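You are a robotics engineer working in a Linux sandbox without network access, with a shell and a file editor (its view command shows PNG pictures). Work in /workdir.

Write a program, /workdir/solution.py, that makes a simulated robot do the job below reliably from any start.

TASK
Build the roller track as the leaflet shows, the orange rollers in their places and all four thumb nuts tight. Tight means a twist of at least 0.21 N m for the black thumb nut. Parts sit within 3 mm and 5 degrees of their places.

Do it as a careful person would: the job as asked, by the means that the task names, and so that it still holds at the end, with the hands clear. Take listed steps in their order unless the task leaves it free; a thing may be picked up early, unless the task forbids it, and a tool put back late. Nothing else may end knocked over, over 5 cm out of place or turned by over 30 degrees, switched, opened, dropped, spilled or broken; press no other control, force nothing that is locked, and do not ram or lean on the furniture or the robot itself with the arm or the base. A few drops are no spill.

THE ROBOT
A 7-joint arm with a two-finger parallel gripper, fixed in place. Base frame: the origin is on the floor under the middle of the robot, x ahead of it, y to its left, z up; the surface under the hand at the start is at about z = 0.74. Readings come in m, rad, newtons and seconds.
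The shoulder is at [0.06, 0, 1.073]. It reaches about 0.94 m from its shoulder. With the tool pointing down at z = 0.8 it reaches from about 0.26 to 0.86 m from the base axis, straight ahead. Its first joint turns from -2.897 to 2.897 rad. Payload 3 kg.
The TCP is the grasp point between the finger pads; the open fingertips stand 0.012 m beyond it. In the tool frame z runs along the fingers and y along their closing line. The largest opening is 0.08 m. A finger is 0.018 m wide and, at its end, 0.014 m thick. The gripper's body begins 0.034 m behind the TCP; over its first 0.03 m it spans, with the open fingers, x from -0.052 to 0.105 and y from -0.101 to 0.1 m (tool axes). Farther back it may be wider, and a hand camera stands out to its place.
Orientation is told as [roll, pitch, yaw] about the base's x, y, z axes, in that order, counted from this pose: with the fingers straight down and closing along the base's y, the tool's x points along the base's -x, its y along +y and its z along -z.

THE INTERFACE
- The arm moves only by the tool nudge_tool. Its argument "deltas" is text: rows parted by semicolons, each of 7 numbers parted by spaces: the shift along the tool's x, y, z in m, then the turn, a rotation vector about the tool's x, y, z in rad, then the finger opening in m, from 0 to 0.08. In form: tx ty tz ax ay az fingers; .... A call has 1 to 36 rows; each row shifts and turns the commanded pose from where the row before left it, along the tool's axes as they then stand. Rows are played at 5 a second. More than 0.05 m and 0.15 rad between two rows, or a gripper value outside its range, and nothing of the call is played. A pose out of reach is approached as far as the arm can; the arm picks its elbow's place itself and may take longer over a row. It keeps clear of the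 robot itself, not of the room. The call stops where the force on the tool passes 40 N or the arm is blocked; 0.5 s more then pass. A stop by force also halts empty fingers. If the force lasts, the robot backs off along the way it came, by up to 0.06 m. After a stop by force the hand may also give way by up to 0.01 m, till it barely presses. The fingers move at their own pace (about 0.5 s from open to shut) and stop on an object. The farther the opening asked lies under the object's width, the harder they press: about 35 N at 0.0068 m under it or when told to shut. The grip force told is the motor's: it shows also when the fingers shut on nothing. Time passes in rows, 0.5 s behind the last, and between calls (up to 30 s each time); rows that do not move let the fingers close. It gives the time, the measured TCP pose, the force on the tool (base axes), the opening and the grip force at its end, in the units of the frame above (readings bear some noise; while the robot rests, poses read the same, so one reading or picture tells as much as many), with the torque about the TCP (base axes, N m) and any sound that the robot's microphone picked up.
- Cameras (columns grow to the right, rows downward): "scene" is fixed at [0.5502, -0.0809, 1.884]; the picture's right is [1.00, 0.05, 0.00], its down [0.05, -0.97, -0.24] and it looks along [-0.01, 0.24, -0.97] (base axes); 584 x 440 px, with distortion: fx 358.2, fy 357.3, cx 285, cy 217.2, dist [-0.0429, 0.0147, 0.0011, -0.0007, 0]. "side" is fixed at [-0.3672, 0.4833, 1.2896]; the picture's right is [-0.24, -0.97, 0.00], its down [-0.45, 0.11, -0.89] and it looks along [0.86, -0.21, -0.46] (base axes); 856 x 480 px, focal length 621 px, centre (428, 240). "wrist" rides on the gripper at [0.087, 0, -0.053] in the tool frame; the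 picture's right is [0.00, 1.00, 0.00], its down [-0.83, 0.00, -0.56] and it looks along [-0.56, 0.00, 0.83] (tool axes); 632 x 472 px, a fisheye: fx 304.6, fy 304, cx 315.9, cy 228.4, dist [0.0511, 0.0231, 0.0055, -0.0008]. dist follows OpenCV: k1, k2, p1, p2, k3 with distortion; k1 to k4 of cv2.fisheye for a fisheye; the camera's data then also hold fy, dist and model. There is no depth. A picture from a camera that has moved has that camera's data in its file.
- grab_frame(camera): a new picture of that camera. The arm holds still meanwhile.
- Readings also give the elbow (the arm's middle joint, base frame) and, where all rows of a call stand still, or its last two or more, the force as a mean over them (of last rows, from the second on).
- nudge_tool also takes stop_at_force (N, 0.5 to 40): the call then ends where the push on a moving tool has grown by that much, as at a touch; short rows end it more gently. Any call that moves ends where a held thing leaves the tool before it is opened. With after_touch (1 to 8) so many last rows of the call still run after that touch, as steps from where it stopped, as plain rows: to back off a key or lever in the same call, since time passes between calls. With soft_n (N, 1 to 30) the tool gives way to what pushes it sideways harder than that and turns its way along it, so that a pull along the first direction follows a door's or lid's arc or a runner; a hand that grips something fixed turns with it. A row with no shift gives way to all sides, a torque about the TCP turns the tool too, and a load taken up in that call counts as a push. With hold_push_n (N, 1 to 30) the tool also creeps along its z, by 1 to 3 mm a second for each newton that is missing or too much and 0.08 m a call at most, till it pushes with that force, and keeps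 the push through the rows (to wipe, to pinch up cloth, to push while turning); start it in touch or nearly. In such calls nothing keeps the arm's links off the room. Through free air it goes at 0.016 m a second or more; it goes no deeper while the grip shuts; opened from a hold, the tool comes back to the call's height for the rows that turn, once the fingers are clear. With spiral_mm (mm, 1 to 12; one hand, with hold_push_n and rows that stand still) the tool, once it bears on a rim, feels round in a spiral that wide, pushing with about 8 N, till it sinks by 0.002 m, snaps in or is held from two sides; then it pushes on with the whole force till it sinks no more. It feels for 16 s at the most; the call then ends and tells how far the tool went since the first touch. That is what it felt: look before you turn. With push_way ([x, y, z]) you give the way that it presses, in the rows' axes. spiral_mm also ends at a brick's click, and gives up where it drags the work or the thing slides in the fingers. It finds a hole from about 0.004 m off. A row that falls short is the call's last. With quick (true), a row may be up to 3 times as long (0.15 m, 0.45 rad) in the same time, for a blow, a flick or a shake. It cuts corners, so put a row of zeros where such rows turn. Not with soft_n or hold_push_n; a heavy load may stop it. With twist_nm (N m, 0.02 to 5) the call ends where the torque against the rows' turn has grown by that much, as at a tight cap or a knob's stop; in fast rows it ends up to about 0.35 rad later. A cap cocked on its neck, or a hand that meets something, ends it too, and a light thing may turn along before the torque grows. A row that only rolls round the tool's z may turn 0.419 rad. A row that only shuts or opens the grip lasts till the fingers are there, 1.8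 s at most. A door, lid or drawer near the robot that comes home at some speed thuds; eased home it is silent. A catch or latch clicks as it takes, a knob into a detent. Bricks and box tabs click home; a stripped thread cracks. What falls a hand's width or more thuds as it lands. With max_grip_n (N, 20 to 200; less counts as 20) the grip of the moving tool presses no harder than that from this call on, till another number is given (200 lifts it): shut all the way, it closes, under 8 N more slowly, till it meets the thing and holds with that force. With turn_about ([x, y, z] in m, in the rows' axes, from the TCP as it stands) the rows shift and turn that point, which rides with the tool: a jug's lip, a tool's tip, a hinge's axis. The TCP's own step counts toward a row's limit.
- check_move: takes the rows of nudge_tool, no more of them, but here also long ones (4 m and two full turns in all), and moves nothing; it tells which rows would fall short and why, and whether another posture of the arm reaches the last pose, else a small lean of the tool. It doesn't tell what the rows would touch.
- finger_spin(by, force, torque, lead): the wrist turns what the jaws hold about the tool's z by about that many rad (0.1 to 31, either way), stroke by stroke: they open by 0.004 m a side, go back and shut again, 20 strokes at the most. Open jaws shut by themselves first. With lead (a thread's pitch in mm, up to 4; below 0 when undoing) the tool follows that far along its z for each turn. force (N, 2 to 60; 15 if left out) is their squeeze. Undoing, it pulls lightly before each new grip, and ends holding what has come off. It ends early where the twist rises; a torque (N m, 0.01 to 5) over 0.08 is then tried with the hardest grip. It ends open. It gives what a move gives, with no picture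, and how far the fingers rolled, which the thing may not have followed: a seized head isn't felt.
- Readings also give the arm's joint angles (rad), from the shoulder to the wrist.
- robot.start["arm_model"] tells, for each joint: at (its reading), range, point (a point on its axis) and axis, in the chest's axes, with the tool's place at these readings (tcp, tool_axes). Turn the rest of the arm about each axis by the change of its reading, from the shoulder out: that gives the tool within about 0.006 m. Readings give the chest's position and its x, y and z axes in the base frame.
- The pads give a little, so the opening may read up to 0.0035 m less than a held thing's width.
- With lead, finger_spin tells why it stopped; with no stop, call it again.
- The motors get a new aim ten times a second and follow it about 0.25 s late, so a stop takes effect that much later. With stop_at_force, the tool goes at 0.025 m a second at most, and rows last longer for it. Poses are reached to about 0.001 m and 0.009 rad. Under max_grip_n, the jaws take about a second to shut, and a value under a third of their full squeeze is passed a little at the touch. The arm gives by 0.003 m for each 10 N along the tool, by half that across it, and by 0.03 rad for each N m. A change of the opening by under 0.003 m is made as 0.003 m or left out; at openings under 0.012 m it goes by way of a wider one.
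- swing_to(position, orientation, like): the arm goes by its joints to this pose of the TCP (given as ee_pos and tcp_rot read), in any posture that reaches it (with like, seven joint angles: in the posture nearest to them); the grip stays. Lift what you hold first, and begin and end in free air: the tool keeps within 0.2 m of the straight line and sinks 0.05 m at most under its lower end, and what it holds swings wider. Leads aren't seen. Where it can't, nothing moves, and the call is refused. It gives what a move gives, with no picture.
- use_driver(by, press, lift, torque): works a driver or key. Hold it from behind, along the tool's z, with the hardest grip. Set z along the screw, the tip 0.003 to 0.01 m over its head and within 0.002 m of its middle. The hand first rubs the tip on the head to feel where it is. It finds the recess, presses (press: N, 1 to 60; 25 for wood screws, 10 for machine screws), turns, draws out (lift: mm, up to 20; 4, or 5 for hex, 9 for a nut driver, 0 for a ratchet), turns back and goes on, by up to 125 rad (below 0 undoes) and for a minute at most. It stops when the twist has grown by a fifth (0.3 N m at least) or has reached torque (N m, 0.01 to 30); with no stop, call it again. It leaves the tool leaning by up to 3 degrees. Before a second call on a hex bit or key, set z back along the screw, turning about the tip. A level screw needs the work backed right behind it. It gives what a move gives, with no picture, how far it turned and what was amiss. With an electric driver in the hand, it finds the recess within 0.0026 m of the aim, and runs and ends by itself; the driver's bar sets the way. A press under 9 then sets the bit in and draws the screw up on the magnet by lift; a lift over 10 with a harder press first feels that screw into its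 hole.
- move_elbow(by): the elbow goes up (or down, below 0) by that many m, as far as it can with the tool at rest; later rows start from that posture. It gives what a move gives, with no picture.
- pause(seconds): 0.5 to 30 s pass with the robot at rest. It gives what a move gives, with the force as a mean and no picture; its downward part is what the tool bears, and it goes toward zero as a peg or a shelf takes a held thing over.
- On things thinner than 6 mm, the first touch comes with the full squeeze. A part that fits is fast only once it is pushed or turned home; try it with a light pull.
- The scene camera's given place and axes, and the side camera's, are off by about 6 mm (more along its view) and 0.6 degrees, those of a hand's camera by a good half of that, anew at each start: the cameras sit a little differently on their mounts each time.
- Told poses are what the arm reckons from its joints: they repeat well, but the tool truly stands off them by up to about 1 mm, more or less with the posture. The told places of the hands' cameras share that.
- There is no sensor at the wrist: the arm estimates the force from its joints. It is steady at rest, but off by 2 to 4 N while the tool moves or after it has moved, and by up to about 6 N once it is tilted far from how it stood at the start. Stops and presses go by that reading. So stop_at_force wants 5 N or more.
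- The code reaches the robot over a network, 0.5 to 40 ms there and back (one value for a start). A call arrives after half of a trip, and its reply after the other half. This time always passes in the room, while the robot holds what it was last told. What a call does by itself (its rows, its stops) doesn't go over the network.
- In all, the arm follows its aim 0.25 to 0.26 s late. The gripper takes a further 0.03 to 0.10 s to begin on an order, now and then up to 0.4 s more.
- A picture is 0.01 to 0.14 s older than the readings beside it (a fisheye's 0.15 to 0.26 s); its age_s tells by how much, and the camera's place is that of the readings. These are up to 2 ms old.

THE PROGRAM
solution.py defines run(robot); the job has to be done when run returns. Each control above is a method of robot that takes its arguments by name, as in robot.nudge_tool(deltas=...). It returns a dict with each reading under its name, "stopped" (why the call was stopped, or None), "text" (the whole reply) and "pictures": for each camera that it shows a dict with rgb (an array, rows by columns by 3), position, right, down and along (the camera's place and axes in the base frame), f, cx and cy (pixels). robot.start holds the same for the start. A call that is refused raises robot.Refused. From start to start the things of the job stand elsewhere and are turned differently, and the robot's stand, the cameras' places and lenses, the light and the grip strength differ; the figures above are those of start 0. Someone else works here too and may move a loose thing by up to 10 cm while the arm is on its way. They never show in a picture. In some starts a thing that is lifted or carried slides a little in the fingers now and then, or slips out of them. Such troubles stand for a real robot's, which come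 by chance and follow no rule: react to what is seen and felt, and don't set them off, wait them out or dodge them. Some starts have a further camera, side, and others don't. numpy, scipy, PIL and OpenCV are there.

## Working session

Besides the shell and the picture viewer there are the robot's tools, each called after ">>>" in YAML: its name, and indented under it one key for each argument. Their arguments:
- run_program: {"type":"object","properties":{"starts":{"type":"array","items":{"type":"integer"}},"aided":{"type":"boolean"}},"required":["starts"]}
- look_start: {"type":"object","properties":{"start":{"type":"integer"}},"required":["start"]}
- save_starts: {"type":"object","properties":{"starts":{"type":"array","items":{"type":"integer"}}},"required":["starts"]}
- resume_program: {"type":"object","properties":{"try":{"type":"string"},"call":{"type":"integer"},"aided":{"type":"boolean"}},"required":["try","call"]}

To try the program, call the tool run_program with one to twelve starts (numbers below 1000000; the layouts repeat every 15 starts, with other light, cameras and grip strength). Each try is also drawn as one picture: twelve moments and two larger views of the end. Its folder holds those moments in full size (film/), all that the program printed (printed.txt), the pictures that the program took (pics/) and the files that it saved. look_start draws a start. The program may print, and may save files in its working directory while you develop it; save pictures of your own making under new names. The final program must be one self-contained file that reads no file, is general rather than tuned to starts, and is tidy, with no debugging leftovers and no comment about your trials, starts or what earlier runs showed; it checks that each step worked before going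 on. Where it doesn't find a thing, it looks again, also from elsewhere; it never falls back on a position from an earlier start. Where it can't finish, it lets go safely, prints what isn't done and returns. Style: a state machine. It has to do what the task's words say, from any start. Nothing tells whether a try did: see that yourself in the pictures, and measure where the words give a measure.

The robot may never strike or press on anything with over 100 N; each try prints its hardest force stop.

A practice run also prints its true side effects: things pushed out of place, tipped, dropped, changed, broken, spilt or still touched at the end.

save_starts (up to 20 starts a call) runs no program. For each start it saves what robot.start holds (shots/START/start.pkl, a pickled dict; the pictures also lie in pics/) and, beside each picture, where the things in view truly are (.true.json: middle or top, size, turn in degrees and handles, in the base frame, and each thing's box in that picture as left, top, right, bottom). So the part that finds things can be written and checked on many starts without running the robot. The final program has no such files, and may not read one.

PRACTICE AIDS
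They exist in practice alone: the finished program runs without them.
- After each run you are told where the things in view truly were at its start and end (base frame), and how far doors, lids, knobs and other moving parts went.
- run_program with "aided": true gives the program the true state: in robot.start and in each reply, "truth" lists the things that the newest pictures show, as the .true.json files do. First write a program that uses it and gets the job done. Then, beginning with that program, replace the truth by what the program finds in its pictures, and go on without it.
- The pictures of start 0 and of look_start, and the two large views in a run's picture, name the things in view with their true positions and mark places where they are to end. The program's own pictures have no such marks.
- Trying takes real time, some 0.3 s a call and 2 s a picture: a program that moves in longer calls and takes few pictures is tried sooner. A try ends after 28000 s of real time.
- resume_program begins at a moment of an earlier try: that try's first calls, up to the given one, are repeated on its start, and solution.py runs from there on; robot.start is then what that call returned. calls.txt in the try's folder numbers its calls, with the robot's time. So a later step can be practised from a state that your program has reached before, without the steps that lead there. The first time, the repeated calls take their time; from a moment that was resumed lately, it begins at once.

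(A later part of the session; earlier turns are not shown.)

```bash
cd /workdir && ls && wc -l src/*.py && cat src/a_geometry.py src/b_view.py
```

```text
arm0.py
ba.py
cal0.npz
dev.py
devrun.py
ex
ex1.py
fit0.npy
fitdim.py
geo.py
leaf.py
mk.sh
mont.py
mount0.npy
ortho.py
pics
pr.sh
reach.py
runs
shots
solution.py
src
start0
sv.py
t1.py
t10.py
t11.py
t12.py
t13.py
t14.py
t15.py
t16.py
t17.py
t18.py
t19.py
t2.py
t20.py
t21.py
t3.py
t4.py
t5.py
t6.py
t7.py
t8.py
t9.py
tr.py
v
  191 src/a_geometry.py
  286 src/b_view.py
   74 src/c_shapes.py
   99 src/c_tparts.py
   97 src/d_arm.py
   85 src/e_map.py
  153 src/f_kinds.py
  110 src/g_survey.py
  223 src/h_plan.py
 1318 total
import copy
from dataclasses import dataclass
from enum import Enum, auto
from functools import cache, cached_property
from itertools import product

import cv2
import numpy as np
from scipy.ndimage import maximum_filter
from scipy.optimize import linear_sum_assignment
from scipy.spatial.transform import Rotation

# ------------------------------------------------------------------ geometry

X, Y, Z = np.eye(3)
DEG = np.pi / 180
FINGERS_DOWN = np.diag([-1.0, 1.0, -1.0])


def turn(vector):
    return Rotation.from_rotvec(vector).as_matrix()


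def turn_of(matrix):
    return Rotation.from_matrix(matrix).as_rotvec()


def turn_between(a, b):
    """The shortest turn that takes one direction to another."""
    axis = np.cross(a, b)
    return turn(unit(axis) * np.arctan2(np.linalg.norm(axis), a @ b))


def pose(place=(0, 0, 0), axes=np.eye(3)):
    result = np.eye(4)
    result[:3, :3], result[:3, 3] = axes, place
    return result


def flat_pose(place, yaw):
    return pose(place, turn(Z * yaw))


def inverse(a):
    return pose(-a[:3, :3].T @ a[:3, 3], a[:3, :3].T)


def apply(a, points):
    return np.asarray(points) @ a[:3, :3].T + a[:3, 3]


def shifted(a, step):
    return pose(a[:3, 3] + step, a[:3, :3])


def changed(a, step):
    """The pose after a shift and a turn along and about its own axes."""
    return a @ pose(step[:3], turn(step[3:6]))


def yaw_of(a):
    return np.arctan2(a[1, 0], a[0, 0])


def wrap(angle):
    return (angle + np.pi) % (2 * np.pi) - np.pi


def heading(yaw):
    return np.array([np.cos(yaw), np.sin(yaw), 0.0])


def unit(vectors):
    return vectors / np.maximum(np.linalg.norm(vectors, axis=-1, keepdims=True), 1e-12)


def gap(a, b):
    """The level distance between two points."""
    return float(np.hypot(a[0] - b[0], a[1] - b[1]))


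def hand_axes(yaw, tilt=0.0, lean=0.0):
    """Tool axes: the camera faces along yaw, tilt raises its side, lean swings the fingers to the left."""
    return turn(Z * yaw) @ turn(X * lean) @ turn(Y * tilt) @ FINGERS_DOWN


@dataclass
class Box:
    pose: np.ndarray
    half: np.ndarray

    @staticmethod
    def spanning(xs, ys, zs):
        ends = np.array([xs, ys, zs], float)
        return Box(pose(ends.mean(1)), abs(ends[:, 1] - ends[:, 0]) / 2)

    def at(self, carrier):
        return Box(carrier @ self.pose, self.half)

    def grown(self, margin):
        return Box(self.pose, self.half + margin)

    def pieces(self, most):
        """The corners of each piece, when the box is cut into pieces no longer than most."""
        cuts = np.stack(np.meshgrid(*[np.linspace(-h, h, int(2 * h / most) + 2) for h in self.half]), -1)
        corners = np.lib.stride_tricks.sliding_window_view(apply(self.pose, cuts), (2, 2, 2), (0, 1, 2))
        return corners.reshape(-1, 3, 8).transpose(0, 2, 1)

    def distance(self, points):
        """Signed distances of the points from the surface."""
        over = abs(apply(inverse(self.pose), points)) - self.half
        return np.linalg.norm(np.maximum(over, 0), axis=-1) + np.minimum(over.max(-1), 0)

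    def blocks(self, eye, points, beyond=1.0):
        """Which sight lines from the eye to the points, prolonged by that factor, meet the box."""
        into = inverse(self.pose)
        start = apply(into, eye)
        way = apply(into, points) - start
        way = np.where(abs(way) < 1e-12, 1e-12, way)
        a, b = (-self.half - start) / way, (self.half - start) / way
        enter, leave = np.minimum(a, b).max(-1), np.maximum(a, b).min(-1)
        return (enter < leave) & (enter < beyond) & (leave > 0)

    def skin(self, step):
        """Points all over the surface."""
        ticks = [np.linspace(-h, h, int(2 * h / step) + 2) for h in self.half]
        faces = [np.stack(np.meshgrid(*[tick[[0, -1]] if k == flat else tick for k, tick in enumerate(ticks)]), -1)
                 for flat in range(3)]
        return apply(self.pose, np.concatenate([face.reshape(-1, 3) for face in faces]))


def cylinder_skin(axis, radius, half, step):
    """Points all over a cylinder about an axis through the origin."""
    angle = np.arange(0, 2 * np.pi, step / radius)[:, None]
    spokes = np.cos(angle) * Y + np.sin(angle) * np.cross(axis, Y)
    rings = [(radius, along) for along in np.linspace(-half, half, int(2 * half / step) + 2)]
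    rings += [(size, along) for size in np.arange(0, radius, step) for along in (-half, half)]
    return np.concatenate([size * spokes + along * axis for size, along in rings])


def hidden(boxes, eye, points, beyond=1.0):
    result = np.zeros(np.shape(points)[:-1], bool)
    for box in boxes:
        result |= box.blocks(eye, points, beyond)
    return result


# ------------------------------------------------------------------ the robot's build

SHOULDER = np.array([0.06, 0.0, 1.073])
FINGERTIP = 0.012
CAMERA_IN_HAND = pose([0.0866, 0.0, -0.0532], np.array([[0, -0.827, -0.5622], [1, 0, 0], [0, -0.5622, 0.827]]))
HAND_BODY = [Box.spanning((-0.023, 0.023), (-0.102, 0.102), (-0.050, -0.034)),
             Box.spanning((-0.029, 0.029), (-0.104, 0.104), (-0.100, -0.050))]
PALM = Box.spanning((-0.023, 0.020), (-0.104, 0.104), (-0.100, -0.035))
HAND_FITTINGS = [Box.spanning((-0.053, -0.025), (-0.018, 0.018), (-0.085, -0.041)),
                 Box.spanning((0.073, 0.114), (-0.015, 0.015), (-0.087, -0.046)),
                 Box.spanning((0.025, 0.080), (-0.008, 0.008), (-0.100, -0.068)),
                 Box.spanning((-0.050, 0.050), (-0.050, 0.050), (-0.220, -0.100))]


def finger_boxes(opening):
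    boxes = []
    for side in (-1, 1):
        for thick, ys, zs in ((0.009, (0.0, 0.0145), (-0.006, FINGERTIP)), (0.010, (0.006, 0.021), (-0.015, -0.004)),
                              (0.011, (0.012, 0.027), (-0.034, -0.013))):
            boxes.append(Box.spanning((-thick, thick), side * (opening / 2 + np.array(ys)), zs))
    return boxes


def wrist_of(tools):
    """Where the wrist is, from the shoulder, at one pose of the tool or at many."""
    return tools[..., :3, 3] - 0.207 * tools[..., :3, 2] - SHOULDER


def reach_left(tools):
    """How much farther the arm could stretch."""
    wrist = wrist_of(tools)
    along = (wrist * tools[..., :3, 2]).sum(-1)
    return 0.7194 - np.hypot(np.sqrt((wrist ** 2).sum(-1) - along ** 2) - 0.088, along)


def bearing(tools):
    """The direction from the shoulder to the wrist."""
    wrist = wrist_of(tools)
    return np.arctan2(wrist[..., 1], wrist[..., 0])


def wrist_turn(tools):
    """How far the hand is turned from facing away from the shoulder, counted the way its last joint can go."""
    return wrap(np.arctan2(-tools[..., 0, 1], tools[..., 1, 1]) - bearing(tools) - 0.785) + 0.785

# ------------------------------------------------------------------ pictures and edge fitting

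BLUE = (-1.0, 0.0, 1.0)
YELLOW = (0.0, 1.0, -1.6)
RED = (1.0, -2.0, 0.0)
BRIGHT = (0.5, 0.5, 0.5)
DARK = (-0.8, -0.7, -0.4)
ANY = (0.0, 0.0, 0.0)


def sample(image, pixels):
    """An image's values at a table of pixels."""
    if pixels.size == 0:
        return np.zeros(pixels.shape[:2] + image.shape[2:])
    return cv2.remap(image, np.ascontiguousarray(pixels, np.float32), None, cv2.INTER_LINEAR)


def contrast(inner, outer, colour):
    """How clearly the two sides of edges differ in the way that their colours ask for."""
    drop = inner - outer
    strength = np.where(colour.any(-1), (drop * colour).sum(-1), np.linalg.norm(drop, axis=-1))
    return strength / np.sqrt((inner + outer).mean(-1) / 2 + 20)


class View:
    """A picture with its camera. For the wrist camera, mount is its true pose within its told pose."""

    def __init__(self, picture, mount=np.eye(4), opening=None):
        axes = np.array([picture["right"], picture["down"], picture["along"]], float).T
        self.told = pose(picture["position"], Rotation.from_matrix(axes).as_matrix())
        self.pose = self.told @ mount
        self.focal = np.array([picture["f"], picture.get("fy", picture["f"])], float)
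        self.centre = np.array([picture["cx"], picture["cy"]], float)
        self.dist = np.array(picture.get("dist", np.zeros(5)), float)
        self.fisheye = picture.get("model") == "fisheye"
        self.image = cv2.GaussianBlur(np.asarray(picture["rgb"], np.float32), (0, 0), 0.7)
        self.tool = None if opening is None else self.told @ inverse(CAMERA_IN_HAND)
        self.opening = opening
        self.covers = []
        if opening is not None:
            self.covers = [box.grown(0.0008).at(self.tool) for box in finger_boxes(opening)]
            self.covers.append(PALM.at(self.tool))

    @property
    def eye(self):
        return self.pose[:3, 3]

    @cached_property
    def clear(self):
        """For each pixel, whether it shows the room rather than the hand."""
        mask = self.holds(np.dstack(np.meshgrid(*map(np.arange, self.image.shape[1::-1])))).astype(np.float32)
        for box in self.covers:
            for corners in self.project(box.pieces(0.03)):
                cv2.fillConvexPoly(mask, cv2.convexHull(corners.astype(np.int32)), 0)
        return mask

    def moved(self, new_pose):
        other = copy.copy(self)
        other.pose = new_pose
        other.__dict__.pop("clear", None)
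        return other

    def without(self, boxes):
        """The view, less whatever lies in or behind the boxes."""
        other = self.moved(self.pose)
        other.covers = [*self.covers, *boxes]
        return other

    def project(self, points):
        x, y, z = np.moveaxis(apply(inverse(self.pose), points), -1, 0)
        k = self.dist
        if self.fisheye:
            radius = np.hypot(x, y) + 1e-12
            angle = np.minimum(np.arctan2(radius, z), 1.5)
            scale = angle * np.polyval([k[3], k[2], k[1], k[0], 1], angle ** 2) / radius
            a, b = x * scale, y * scale
        else:
            z = np.maximum(z, 0.6 * np.hypot(x, y) + 1e-6)
            a, b = x / z, y / z
            r2 = a * a + b * b
            scale = np.polyval([k[4], k[1], k[0], 1], r2)
            a, b = (a * scale + 2 * k[2] * a * b + k[3] * (r2 + 2 * a * a),
                    b * scale + k[2] * (r2 + 2 * b * b) + 2 * k[3] * a * b)
        return np.stack([a, b], -1) * self.focal + self.centre

    def holds(self, pixels, border=3):
        """Which pixels lie within the picture."""
        size = np.array(self.image.shape[1::-1])
        inside = ((pixels > border) & (pixels < size - 1 - border)).all(-1)
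        if self.fisheye:
            inside &= np.linalg.norm(pixels - self.centre, axis=-1) < 1.17 * self.focal[0] - border
        return inside

    def sees(self, points):
        return self.holds(self.project(points)) & ~hidden(self.covers, self.eye, points)

    def colours(self, pixels):
        return sample(self.image, pixels)


@dataclass
class Edges:
    """Sample points on a shape's visible edges, in its own axes."""
    points: np.ndarray
    along: np.ndarray
    inward: np.ndarray
    colour: np.ndarray   # the mix of red, green and blue that is stronger on the inward side, or ANY
    group: np.ndarray

    @staticmethod
    def line(a, b, inward, count, colour=ANY, group=0):
        a, b = np.array(a, float), np.array(b, float)
        share = (np.arange(count)[:, None] + 0.7) / (count + 0.4)
        return Edges(a + share * (b - a), np.tile(unit(b - a), (count, 1)), np.tile(inward, (count, 1)),
                     np.tile(colour, (count, 1)), np.full(count, group))

    @staticmethod
    def circle(middle, axis, radius, count, colour=ANY, group=0, side=0):
        """A rim. Inward is toward its middle or, with side, along its axis."""
        u = unit(np.cross(axis, Y))
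        angle = (np.arange(count)[:, None] + 0.5) * 2 * np.pi / count
        spoke = np.cos(angle) * u + np.sin(angle) * np.cross(axis, u)
        return Edges(middle + radius * spoke, np.cross(axis, spoke), np.tile(side * axis, (count, 1)) if side else -spoke,
                     np.tile(colour, (count, 1)), np.full(count, group))

    @staticmethod
    def flanks(eye, axis, ends, radius, count, colour=ANY, group=0):
        """The two outlines of a cylinder about an axis through the origin."""
        toward = eye - (eye @ axis) * axis
        cosine = min(radius / max(np.linalg.norm(toward), 1e-6), 0.99)
        lines = []
        for sign in (-1, 1):
            spoke = cosine * unit(toward) + sign * np.sqrt(1 - cosine ** 2) * np.cross(axis, unit(toward))
            lines.append(Edges.line(ends[0] * axis + radius * spoke, ends[1] * axis + radius * spoke, -spoke, count,
                                    colour, group))
        return Edges.joined(lines)

    @staticmethod
    def silhouette(eye, surface, count, colour=ANY, group=0):
        """The outline of a stout solid about the origin, from points all over its surface."""
        u = unit(np.cross(eye, [0.1, 0.2, 0.9]))
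        v = np.cross(unit(eye), u)
        flat = (surface @ u + 1j * surface @ v) / ((eye - surface) @ unit(eye))
        sector = (np.angle(flat) % (2 * np.pi) * count / (2 * np.pi)).astype(int) % count
        order = np.lexsort((abs(flat), sector))
        rim = order[np.r_[np.diff(sector[order]) > 0, True]]
        way = np.roll(flat[rim], -1) - np.roll(flat[rim], 1)
        along = unit(way.real[:, None] * u + way.imag[:, None] * v)
        return Edges(surface[rim], along, np.cross(unit(eye), along), np.tile(colour, (len(rim), 1)),
                     np.full(len(rim), group))

    @staticmethod
    def joined(parts):
        return Edges(*[np.concatenate(values) for values in zip(*[vars(part).values() for part in parts])])

    def only(self, keep):
        return Edges(*[values[keep] for values in vars(self).values()])

    def outward(self, eye):
        """Directions across the edges and across the sight lines, pointing off the inward side."""
        across = unit(np.cross(self.points - eye, self.along))
        return across * -np.sign((across * self.inward).sum(1))[:, None]


def edges_in_view(view, outline, place):
    """The edges that the view shows of a shape at this pose, with their pixels and outward normals."""
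    eye = apply(inverse(place), view.eye)
    edges = outline(eye)
    outward = edges.outward(eye)
    margin = outward * np.linalg.norm(edges.points - eye, axis=1)[:, None] * 2 / view.focal[0]
    keep = view.sees(apply(place, edges.points + margin)) & view.sees(apply(place, edges.points - margin))
    edges, outward = edges.only(keep), outward[keep]
    pixels = view.project(apply(place, edges.points))
    normals = unit(view.project(apply(place, edges.points + 1e-4 * edges.along)) - pixels)[:, ::-1] * [1, -1]
    normals *= np.sign(((view.project(apply(place, edges.points + 1e-4 * outward)) - pixels) * normals).sum(1))[:, None]
    return edges, pixels, normals


def edge_strength(view, edges, pixels, normals, reach):
    """How much like its edge the picture looks across each sample point: offsets in pixels, and strengths."""
    offsets = np.arange(-reach - 1, reach + 1.01, 0.5)
    spots = pixels[:, None] + offsets[None, :, None] * normals[:, None]
    sideways = normals[:, None, ::-1] * [1, -1]
    profile = sum(view.colours(spots + k * sideways) for k in (-1, 0, 1)) / 3
    strength = contrast(profile[:, :-4], profile[:, 4:], edges.colour[:, None])
    return offsets[2:-2], strength * view.holds(spots[:, 2:-2], 1)


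@dataclass
class Matches:
    edges: Edges
    pixels: np.ndarray
    normals: np.ndarray
    weights: np.ndarray

    def misses(self, view, place):
        return ((view.project(apply(place, self.edges.points)) - self.pixels) * self.normals).sum(1)


def match_edges(view, outline, place, reach):
    """For each visible sample point, the best edge in the picture within reach pixels of it."""
    edges, pixels, normals = edges_in_view(view, outline, place)
    offsets, strength = edge_strength(view, edges, pixels, normals, reach + 0.5)
    left, middle, right = strength[:, :-2], strength[:, 1:-1], strength[:, 2:]
    peaks = np.where((middle >= left) & (middle > right), middle, 0)
    best = np.argmax(peaks * np.exp(-0.5 * (offsets[1:-1] / reach) ** 2), axis=1)
    a, b, c, height = (values[np.arange(len(best)), best] for values in (left, middle, right, peaks))
    found = offsets[1:-1][best] + np.clip(0.25 * (a - c) / np.minimum(a - 2 * b + c, -1e-9), -0.5, 0.5)
    return Matches(edges, pixels + found[:, None] * normals, normals, np.clip(height - 0.4, 0, 1))


def solve(misses, weights, start, spread, noise):
    """Robust least squares. misses(x) are in pixels, and x is held to zero with these standard deviations."""
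    x = start.copy()
    now = misses(x)
    slopes = np.stack([(misses(x + 1e-5 * step) - now) / 1e-5 for step in np.eye(len(x))], 1)
    for _ in range(6):
        rest = now + slopes @ (x - start)
        trust = weights / (1 + (rest / noise) ** 2) ** 2
        normal = slopes.T @ (slopes * trust[:, None]) + np.diag(1 / spread ** 2)
        x -= np.linalg.solve(normal, slopes.T @ (trust * rest) + x / spread ** 2)
    return x, np.sqrt(np.diag(np.linalg.inv(normal)))


@dataclass
class Fit:
    pose: np.ndarray
    doubt: np.ndarray    # standard deviations of its shifts and turns
    hits: np.ndarray     # for each sample point, how well an edge lies on it
    groups: np.ndarray

    def share(self, *groups):
        """The share of the visible sample points (of these groups) that lie on an edge."""
        hits = self.hits[np.isin(self.groups, groups)] if groups else self.hits
        return float(hits.sum() / max(len(hits), 4))

    def quality(self):
        """Like the share of all points, but small groups count for more."""
        return (self.share() + float(np.mean([self.share(group) for group in np.unique(self.groups)] or 0))) / 2


def fit_pose(views, outline, guess, spread, reaches=(6, 4, 2.5, 1.5, 1.5), start=None):
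    """Lays a shape's edges onto the pictures. It may leave the guess by spread along and about its own axes."""
    x = np.zeros(6) if start is None else np.array(start, float)
    spread = np.maximum(spread, 1e-6)
    for reach in reaches:
        matches = [match_edges(view, outline, changed(guess, x), reach) for view in views]
        weights = np.concatenate([m.weights for m in matches])

        def misses(step):
            return np.concatenate([m.misses(view, changed(guess, step)) for m, view in zip(matches, views)])

        x, doubt = solve(misses, weights, x, spread, 0.6 * reach)
    hits = np.minimum(2 * weights, 1) * (abs(misses(x)) < 1.2)
    return Fit(changed(guess, x), doubt, hits, np.concatenate([m.edges.group for m in matches]))


def edges_met(view, outline, guess, steps, margin):
    """For each of many small changes of a pose (rows of steps), how many edges it meets, group by group."""
    eye = apply(inverse(changed(guess, steps.mean(0))), view.eye)
    edges = outline(eye)
    across = edges.outward(eye) * (margin + np.linalg.norm(edges.points - eye, axis=1)[:, None] / view.focal[0])
    turns = Rotation.from_rotvec(-steps[:, 3:]).as_matrix()
    inner, outer = (view.project(apply(guess, points @ turns + steps[:, None, :3]))
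                    for points in (edges.points - across, edges.points + across))
    met = np.tanh(np.maximum(contrast(view.colours(inner), view.colours(outer), edges.colour), 0) / 4)
    seen = sample(view.clear, inner) * sample(view.clear, outer)
    groups = [seen * (edges.group == group) for group in np.unique(edges.group)]
    return sum((met * among).sum(1) / np.sqrt(among.sum(1) + 4) for among in groups)


def search_pose(views, outline, guess, steps, margin=0.0007):
    """The change of a pose, among the rows of steps, that meets the most edges."""
    scores = [sum(edges_met(view, outline, guess, some, margin) for view in views) for some in np.array_split(steps, 7)]
    return steps[np.concatenate(scores).argmax()]


def step_grid(**ranges):
    """Rows of pose changes, such as x=(limit, step), for the shifts x, y, z and the turns roll, pitch, yaw."""
    axes = []
    for name in ("x", "y", "z", "roll", "pitch", "yaw"):
        limit, step = ranges.get(name, (0, 1))
        axes.append(np.arange(-round(limit / step), round(limit / step) + 1) * step)
    return np.stack(np.meshgrid(*axes, indexing="ij"), -1).reshape(-1, 6)
```

```bash
cd /workdir && cat src/c_shapes.py src/c_tparts.py src/d_arm.py
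```

```text
# ------------------------------------------------------------------ the track's frame

TABLE = 0.740
# The frame's own axes: the origin lies in the middle of its bars' top faces, x runs toward the end stop's slot.
FRAME_HEIGHT = 0.045
FRAME_END, BAR_INNER, BAR_OUTER, BAR_DEPTH = 0.161, 0.092, 0.114, 0.041
NOTCHES = -0.009 + 0.044 * np.arange(-3, 4)
SLOT = 0.149
STUDS = [np.array([x, y, 0.0]) for y in (-0.103, 0.103) for x in (-0.119, 0.101)]
STUD_TOP = 0.054
BARS = [Box.spanning((-FRAME_END, FRAME_END), (side * BAR_INNER, side * BAR_OUTER), (-BAR_DEPTH, 0)) for side in (-1, 1)]
STUD_BOXES = [Box(pose(stud + Z * STUD_TOP / 2), np.array([0.0045, 0.0045, STUD_TOP / 2])) for stud in STUDS]
CROSS_BARS = [Box.spanning((x - 0.0125, x + 0.0125), (-BAR_INNER, BAR_INNER), (-0.041, -0.024)) for x in (-0.119, 0.101)]
LONG_EDGE, END_EDGE, NOTCH_EDGE, SLOT_EDGE = range(4)


def frame_edges():
    lines = []
    cuts = [-FRAME_END, *[x + side * 0.0043 for x in NOTCHES for side in (-1, 1)], SLOT - 0.0043]
    for s in (-1, 1):
        inner, outer = s * BAR_INNER, s * BAR_OUTER
        lines.append(Edges.line((-FRAME_END, outer, 0), (cuts[-1], outer, 0), (0, -s, -1), 50, BLUE))
        for y, way in ((inner, s), (outer, -s)):
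            lines.append(Edges.line((-FRAME_END, y, -BAR_DEPTH), (FRAME_END, y, -BAR_DEPTH), (0, way, 1), 50, BLUE))
        for a, b in zip(cuts[::2], cuts[1::2]):
            lines.append(Edges.line((a, inner, 0), (b, inner, 0), (0, s, -1), 5, BLUE))
        for x, way in ((-FRAME_END, 1), (FRAME_END, -1)):
            for z, up in ((0, -1), (-BAR_DEPTH, 1)):
                lines.append(Edges.line((x, inner, z), (x, outer, z), (way, 0, up), 7, BLUE, END_EDGE))
            for y, across in ((inner, s), (outer, -s)):
                lines.append(Edges.line((x, y, -BAR_DEPTH), (x, y, 0), (way, across, 0), 10, BLUE, END_EDGE))
        for way in (-1, 1):
            for x in NOTCHES + way * 0.0043:
                lines.append(Edges.line((x, inner, 0), (x, s * 0.104, 0), way * X, 3, (0, 0, 1), NOTCH_EDGE))
            x = SLOT + way * 0.0039
            lines.append(Edges.line((x, inner, 0), (x, outer, 0), way * X, 6, (0, 0, 1), SLOT_EDGE))
    return Edges.joined(lines)


FRAME_EDGES = frame_edges()


def frame_outline(eye):
    """The blue bars' outline, and the rims of the notch walls that face the eye."""
    edges = FRAME_EDGES
    sight = edges.points - eye
    beside = edges.outward(eye)
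    outline = ~hidden(BARS, eye, edges.points + 0.0002 * beside, 9)
    outline &= ~hidden(BARS, eye, edges.points + 0.01 * np.linalg.norm(sight, axis=1)[:, None] * beside, 9)
    facing = (sight * edges.inward).sum(1) > 0.25 * abs(sight[:, 2])
    keep = np.where(edges.group < NOTCH_EDGE, outline, facing)
    return edges.only(keep & ~hidden(STUD_BOXES + CROSS_BARS, eye, edges.points - 0.002 * unit(sight)))


def calibrate(views, frame):
    """Finds the wrist camera's true mount, and the frame's pose, from pictures of the frame from several sides."""
    spread = np.r_[[0.006] * 3, [0.015] * 3, 0.05, 0.05, 0.00003, 0.002, 0.002, 0.1, [0.0003] * 3 * len(views)]
    x = np.zeros(len(spread))

    def placed(x):
        return [view.moved(shifted(changed(view.told, x[:6]), x[12 + 3 * k:15 + 3 * k])) for k, view in enumerate(views)]

    for reach in (9, 6, 4, 2.5, 1.5, 1.5):
        matches = [match_edges(view, frame_outline, changed(frame, x[6:12]), reach) for view in placed(x)]

        def misses(x):
            return np.concatenate([m.misses(view, changed(frame, x[6:12])) for m, view in zip(matches, placed(x))])

        weights = np.concatenate([m.weights for m in matches])
        x, doubt = solve(misses, weights, x, spread, 0.6 * reach)
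    share = np.mean(np.minimum(2 * weights, 1) * (abs(misses(x)) < 1.2))
    return changed(np.eye(4), x[:6]), changed(frame, x[6:12]), share


# ------------------------------------------------------------------ the loose parts
# A part's origin lies in its middle. Long parts run along their x; spacers and nuts stand along their z.

SIDES, ENDS, HOLES = range(3)
HOLE_X = 0.110


def roller_outline(eye):
    """The tube's flanks, and the lines where it meets its black caps."""
    parts = [Edges.flanks(eye, X, (-0.084, 0.084), 0.014, 40, ANY, SIDES)]
    for s in (-1, 1):
        rim = Edges.circle(s * 0.085 * X, X, 0.014, 32, BRIGHT, ENDS, -s)
        parts.append(rim.only((rim.points * [0, 1, 1] * unit(eye - rim.points)).sum(1) > 0.003))
    return Edges.joined(parts)


def plate_outline(profile, half_width, colour, eye):
    """The outline of a plate of one colour. Its profile is convex, and runs from x on toward z."""
    corners = np.insert(np.array(profile, float), 1, 0, axis=1)
    runs = np.roll(corners, -1, 0) - corners
    normals = unit(np.cross(Y, runs))
    facing = ((eye - corners) * normals).sum(1) > 0
    lines = []
    for k, (corner, run) in enumerate(zip(corners, runs)):
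        if facing[k] != facing[k - 1]:
            lines.append(Edges.line(corner - 0.8 * half_width * Y, corner + 0.8 * half_width * Y,
                                    -normals[k] - normals[k - 1], 8, colour, ENDS))
        for side in (-Y, Y):
            if facing[k] != (eye @ side > half_width):
                start = corner + half_width * side
                lines.append(Edges.line(start, start + run, -normals[k] - side, int(np.linalg.norm(run) * 140) + 1,
                                        colour, SIDES if abs(run[0]) > 0.1 else ENDS))
    return Edges.joined(lines)


def bar_holes(height):
    return [Edges.circle(np.array([s * HOLE_X, 0, height]), Z, 0.00505, 16, DARK, HOLES) for s in (-1, 1)]


def keeper_outline(eye):
    top = [(-0.145, 0.0029), (0.145, 0.0029), (0.145, 0.003), (-0.145, 0.003)]
    return Edges.joined([plate_outline(top, 0.011, ANY, eye), *bar_holes(0.003)])


def rail_outline(eye):
    profile = [(-0.145, -0.006), (0.145, -0.006), (0.145, 0.006), (-0.145, 0.006)]
    return Edges.joined([plate_outline(profile, 0.011, YELLOW, eye), *bar_holes(0.006)])


def stop_outline(eye, radius=0.009):
    arc = [(0.114 - radius * (1 - np.cos(a)), 0.0375 - radius * (1 - np.sin(a))) for a in np.linspace(0, np.pi / 2, 5)]
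    return plate_outline([(-0.114, -0.0375), (0.114, -0.0375), *arc, *[(-x, z) for x, z in arc[::-1]]], 0.004, RED, eye)


def spacer_outline(eye):
    up = 1 if eye[2] > 0 else -1
    end = Z * up * 0.011
    rim = Edges.circle(end, Z, 0.009, 24, ANY, ENDS)
    foot = Edges.circle(-end, Z, 0.009, 24, ANY, ENDS)
    foot.inward = np.tile(Z * up, (24, 1))
    facing = (foot.points[:, :2] * (eye - foot.points)[:, :2]).sum(1) > 0.002 * np.linalg.norm(eye)
    parts = [rim.only(~facing), foot.only(facing)]
    if abs(eye[2]) - 0.011 > 0.25 * np.linalg.norm(eye):
        parts.append(Edges.circle(end, Z, 0.0048, 16, DARK, HOLES))
    else:
        parts[0] = rim.only(facing if abs(eye[2]) < 0.011 else ~facing)
    if np.hypot(*eye[:2]) > 0.25 * abs(eye[2]):
        parts.append(Edges.flanks(eye, Z, (-0.010, 0.010), 0.009, int(10 * np.hypot(*unit(eye)[:2])), ANY, SIDES))
    return Edges.joined(parts)


def nut_surface(top=0.009, low=-0.0017, base=0.01305, lobe=0.00187, fillet=0.0024):
    angle = np.arange(192) * 2 * np.pi / 192
    spokes = np.stack([np.cos(angle), np.sin(angle), 0 * angle], 1)
    radius = base + lobe * abs(np.cos(4 * angle))[:, None]
    rings = [spokes * (radius - fillet * (1 - np.cos(a))) + Z * (top - fillet * (1 - np.sin(a))) for a in np.linspace(0, 1.5, 5)]
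    rings += [spokes * radius + Z * z for z in np.linspace(low, top - fillet, 8)[:-1]]
    return np.concatenate(rings)


NUT_SURFACE = nut_surface()


def nut_outline(eye):
    parts = [Edges.silhouette(eye, NUT_SURFACE, 48, DARK, SIDES)]
    if eye[2] - 0.009 > 0.2 * np.linalg.norm(eye):
        parts.append(Edges.circle(Z * 0.009, Z, 0.0042, 16, (-1.5, -1.5, -1.5), HOLES))
    return Edges.joined(parts)


def leaflet_outline(eye):
    """The leaflet's origin lies in the middle of its bottom edge."""
    return Edges.joined([Edges.line((-0.21, 0, 0), (0.21, 0, 0), Z, 40, BRIGHT, SIDES),
                         *[Edges.line((s * 0.21, 0, 0), (s * 0.21, 0, 0.2), -s * X, 20, BRIGHT, ENDS) for s in (-1, 1)]])


def board_outline(eye):
    return plate_outline([(-0.182, 0.0039), (0.182, 0.0039), (0.182, 0.004), (-0.182, 0.004)], 0.022, BRIGHT, eye)

# ------------------------------------------------------------------ moving the arm

ROW_SHIFT, ROW_TURN, ROWS_PER_CALL = 0.045, 0.14, 36
SHIFT_GRAIN, TURN_GRAIN = 0.0006, 0.005
WIDE = 0.08


def facing(tool):
    """The hand's yaw, counted on through the range of its last joint."""
    return bearing(tool) + wrist_turn(tool)


def between(start, goal, share):
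    """A pose on the straight way between two, turning the way that the wrist can."""
    first, last = facing(start), facing(goal)
    a, b = turn(-Z * first) @ start[:3, :3], turn(-Z * last) @ goal[:3, :3]
    axes = turn(Z * (first + share * (last - first))) @ a @ turn(share * turn_of(a.T @ b))
    return pose(start[:3, 3] + share * (goal[:3, 3] - start[:3, 3]), axes)


def apart(a, b):
    """How far two poses differ, a tenth of a metre out from their origins."""
    return np.linalg.norm(a[:3, 3] - b[:3, 3]) + 0.1 * np.linalg.norm(a[:3, :3] - b[:3, :3]) / np.sqrt(2)


def steps_to(start, goal, shift=ROW_SHIFT, angle=ROW_TURN):
    """Evenly spaced poses after start, up to goal."""
    marks = [between(start, goal, share) for share in np.linspace(0, 1, 9)]
    turning = 8 * max(np.linalg.norm(turn_of(a[:3, :3].T @ b[:3, :3])) for a, b in zip(marks, marks[1:]))
    count = int(max(np.linalg.norm(goal[:3, 3] - start[:3, 3]) / shift, turning / angle) - 1e-6) + 1
    return [between(start, goal, (k + 1) / count) for k in range(count)]


class Arm:
    """The robot's readings, and the pose and opening that it was last told to take."""

    def __init__(self, robot):
        self.robot = robot
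        self.read(robot.start)
        self.aim = self.tool
        self.opening = WIDE
        self.mount = np.eye(4)

    def read(self, reply):
        self.tool = pose(reply["ee_pos"], Rotation.from_euler("xyz", reply["tcp_rot"]).as_matrix() @ FINGERS_DOWN)
        self.force = np.array(reply["force"], float)
        self.torque = np.array(reply["wrist_torque"], float)
        self.width = reply["width"]
        self.stopped = reply.get("stopped")
        self.text = reply.get("text", "")

    def play(self, poses, **options):
        """Goes through the poses, one a row. Tells whether nothing stopped it."""
        for first in range(0, len(poses), ROWS_PER_CALL):
            path = [self.aim, *poses[first:first + ROWS_PER_CALL]]
            steps = [inverse(a) @ b for a, b in zip(path, path[1:])]
            steps = [np.r_[step[:3, 3], turn_of(step[:3, :3])] for step in steps]
            rows = [" ".join(f"{value:.6f}" for value in (*step, self.opening)) for step in steps]
            self.read(self.robot.nudge_tool(deltas="; ".join(rows), **options))
            self.aim = path[-1]
            if self.stopped:
                passed = [changed(a, share * step) for a, step in zip(path, steps) for share in np.linspace(0, 1, 21)]
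                self.aim = min(passed, key=lambda a: apart(a, self.tool))
                if apart(self.aim, self.tool) > 0.004:
                    self.aim = self.tool
                return False
            if "out of reach" in self.text:
                self.aim = self.tool
                return False
        return True

    def move(self, *goals, opening=None, shift=ROW_SHIFT, angle=ROW_TURN, rest=0, **options):
        """Goes straight from goal to goal, then stands still for rest rows."""
        if opening is not None:
            self.opening = opening
        poses = [self.aim]
        for goal in goals:
            poses += steps_to(poses[-1], goal, shift, angle)
        return self.play(poses[1:] + [poses[-1]] * rest, **options)

    def settle(self, *goals, **options):
        """Moves through free air and comes to rest at the last goal, as exactly as the arm can."""
        for _ in range(3):
            if not self.move(*goals, rest=3, **options):
                return False
            shift = np.clip(self.aim[:3, 3] - self.tool[:3, 3], -SHIFT_GRAIN, SHIFT_GRAIN)
            twist = np.clip(turn_of(self.aim[:3, :3] @ self.tool[:3, :3].T), -TURN_GRAIN, TURN_GRAIN)
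            self.aim = pose(self.tool[:3, 3] + shift, turn(twist) @ self.tool[:3, :3])
            goals = goals[-1:]
            if apart(self.aim, goals[0]) < 0.0003:
                break
        return True

    def look(self):
        picture = self.robot.grab_frame(camera="wrist")["pictures"]["wrist"]
        return View(picture, self.mount, self.width)
```

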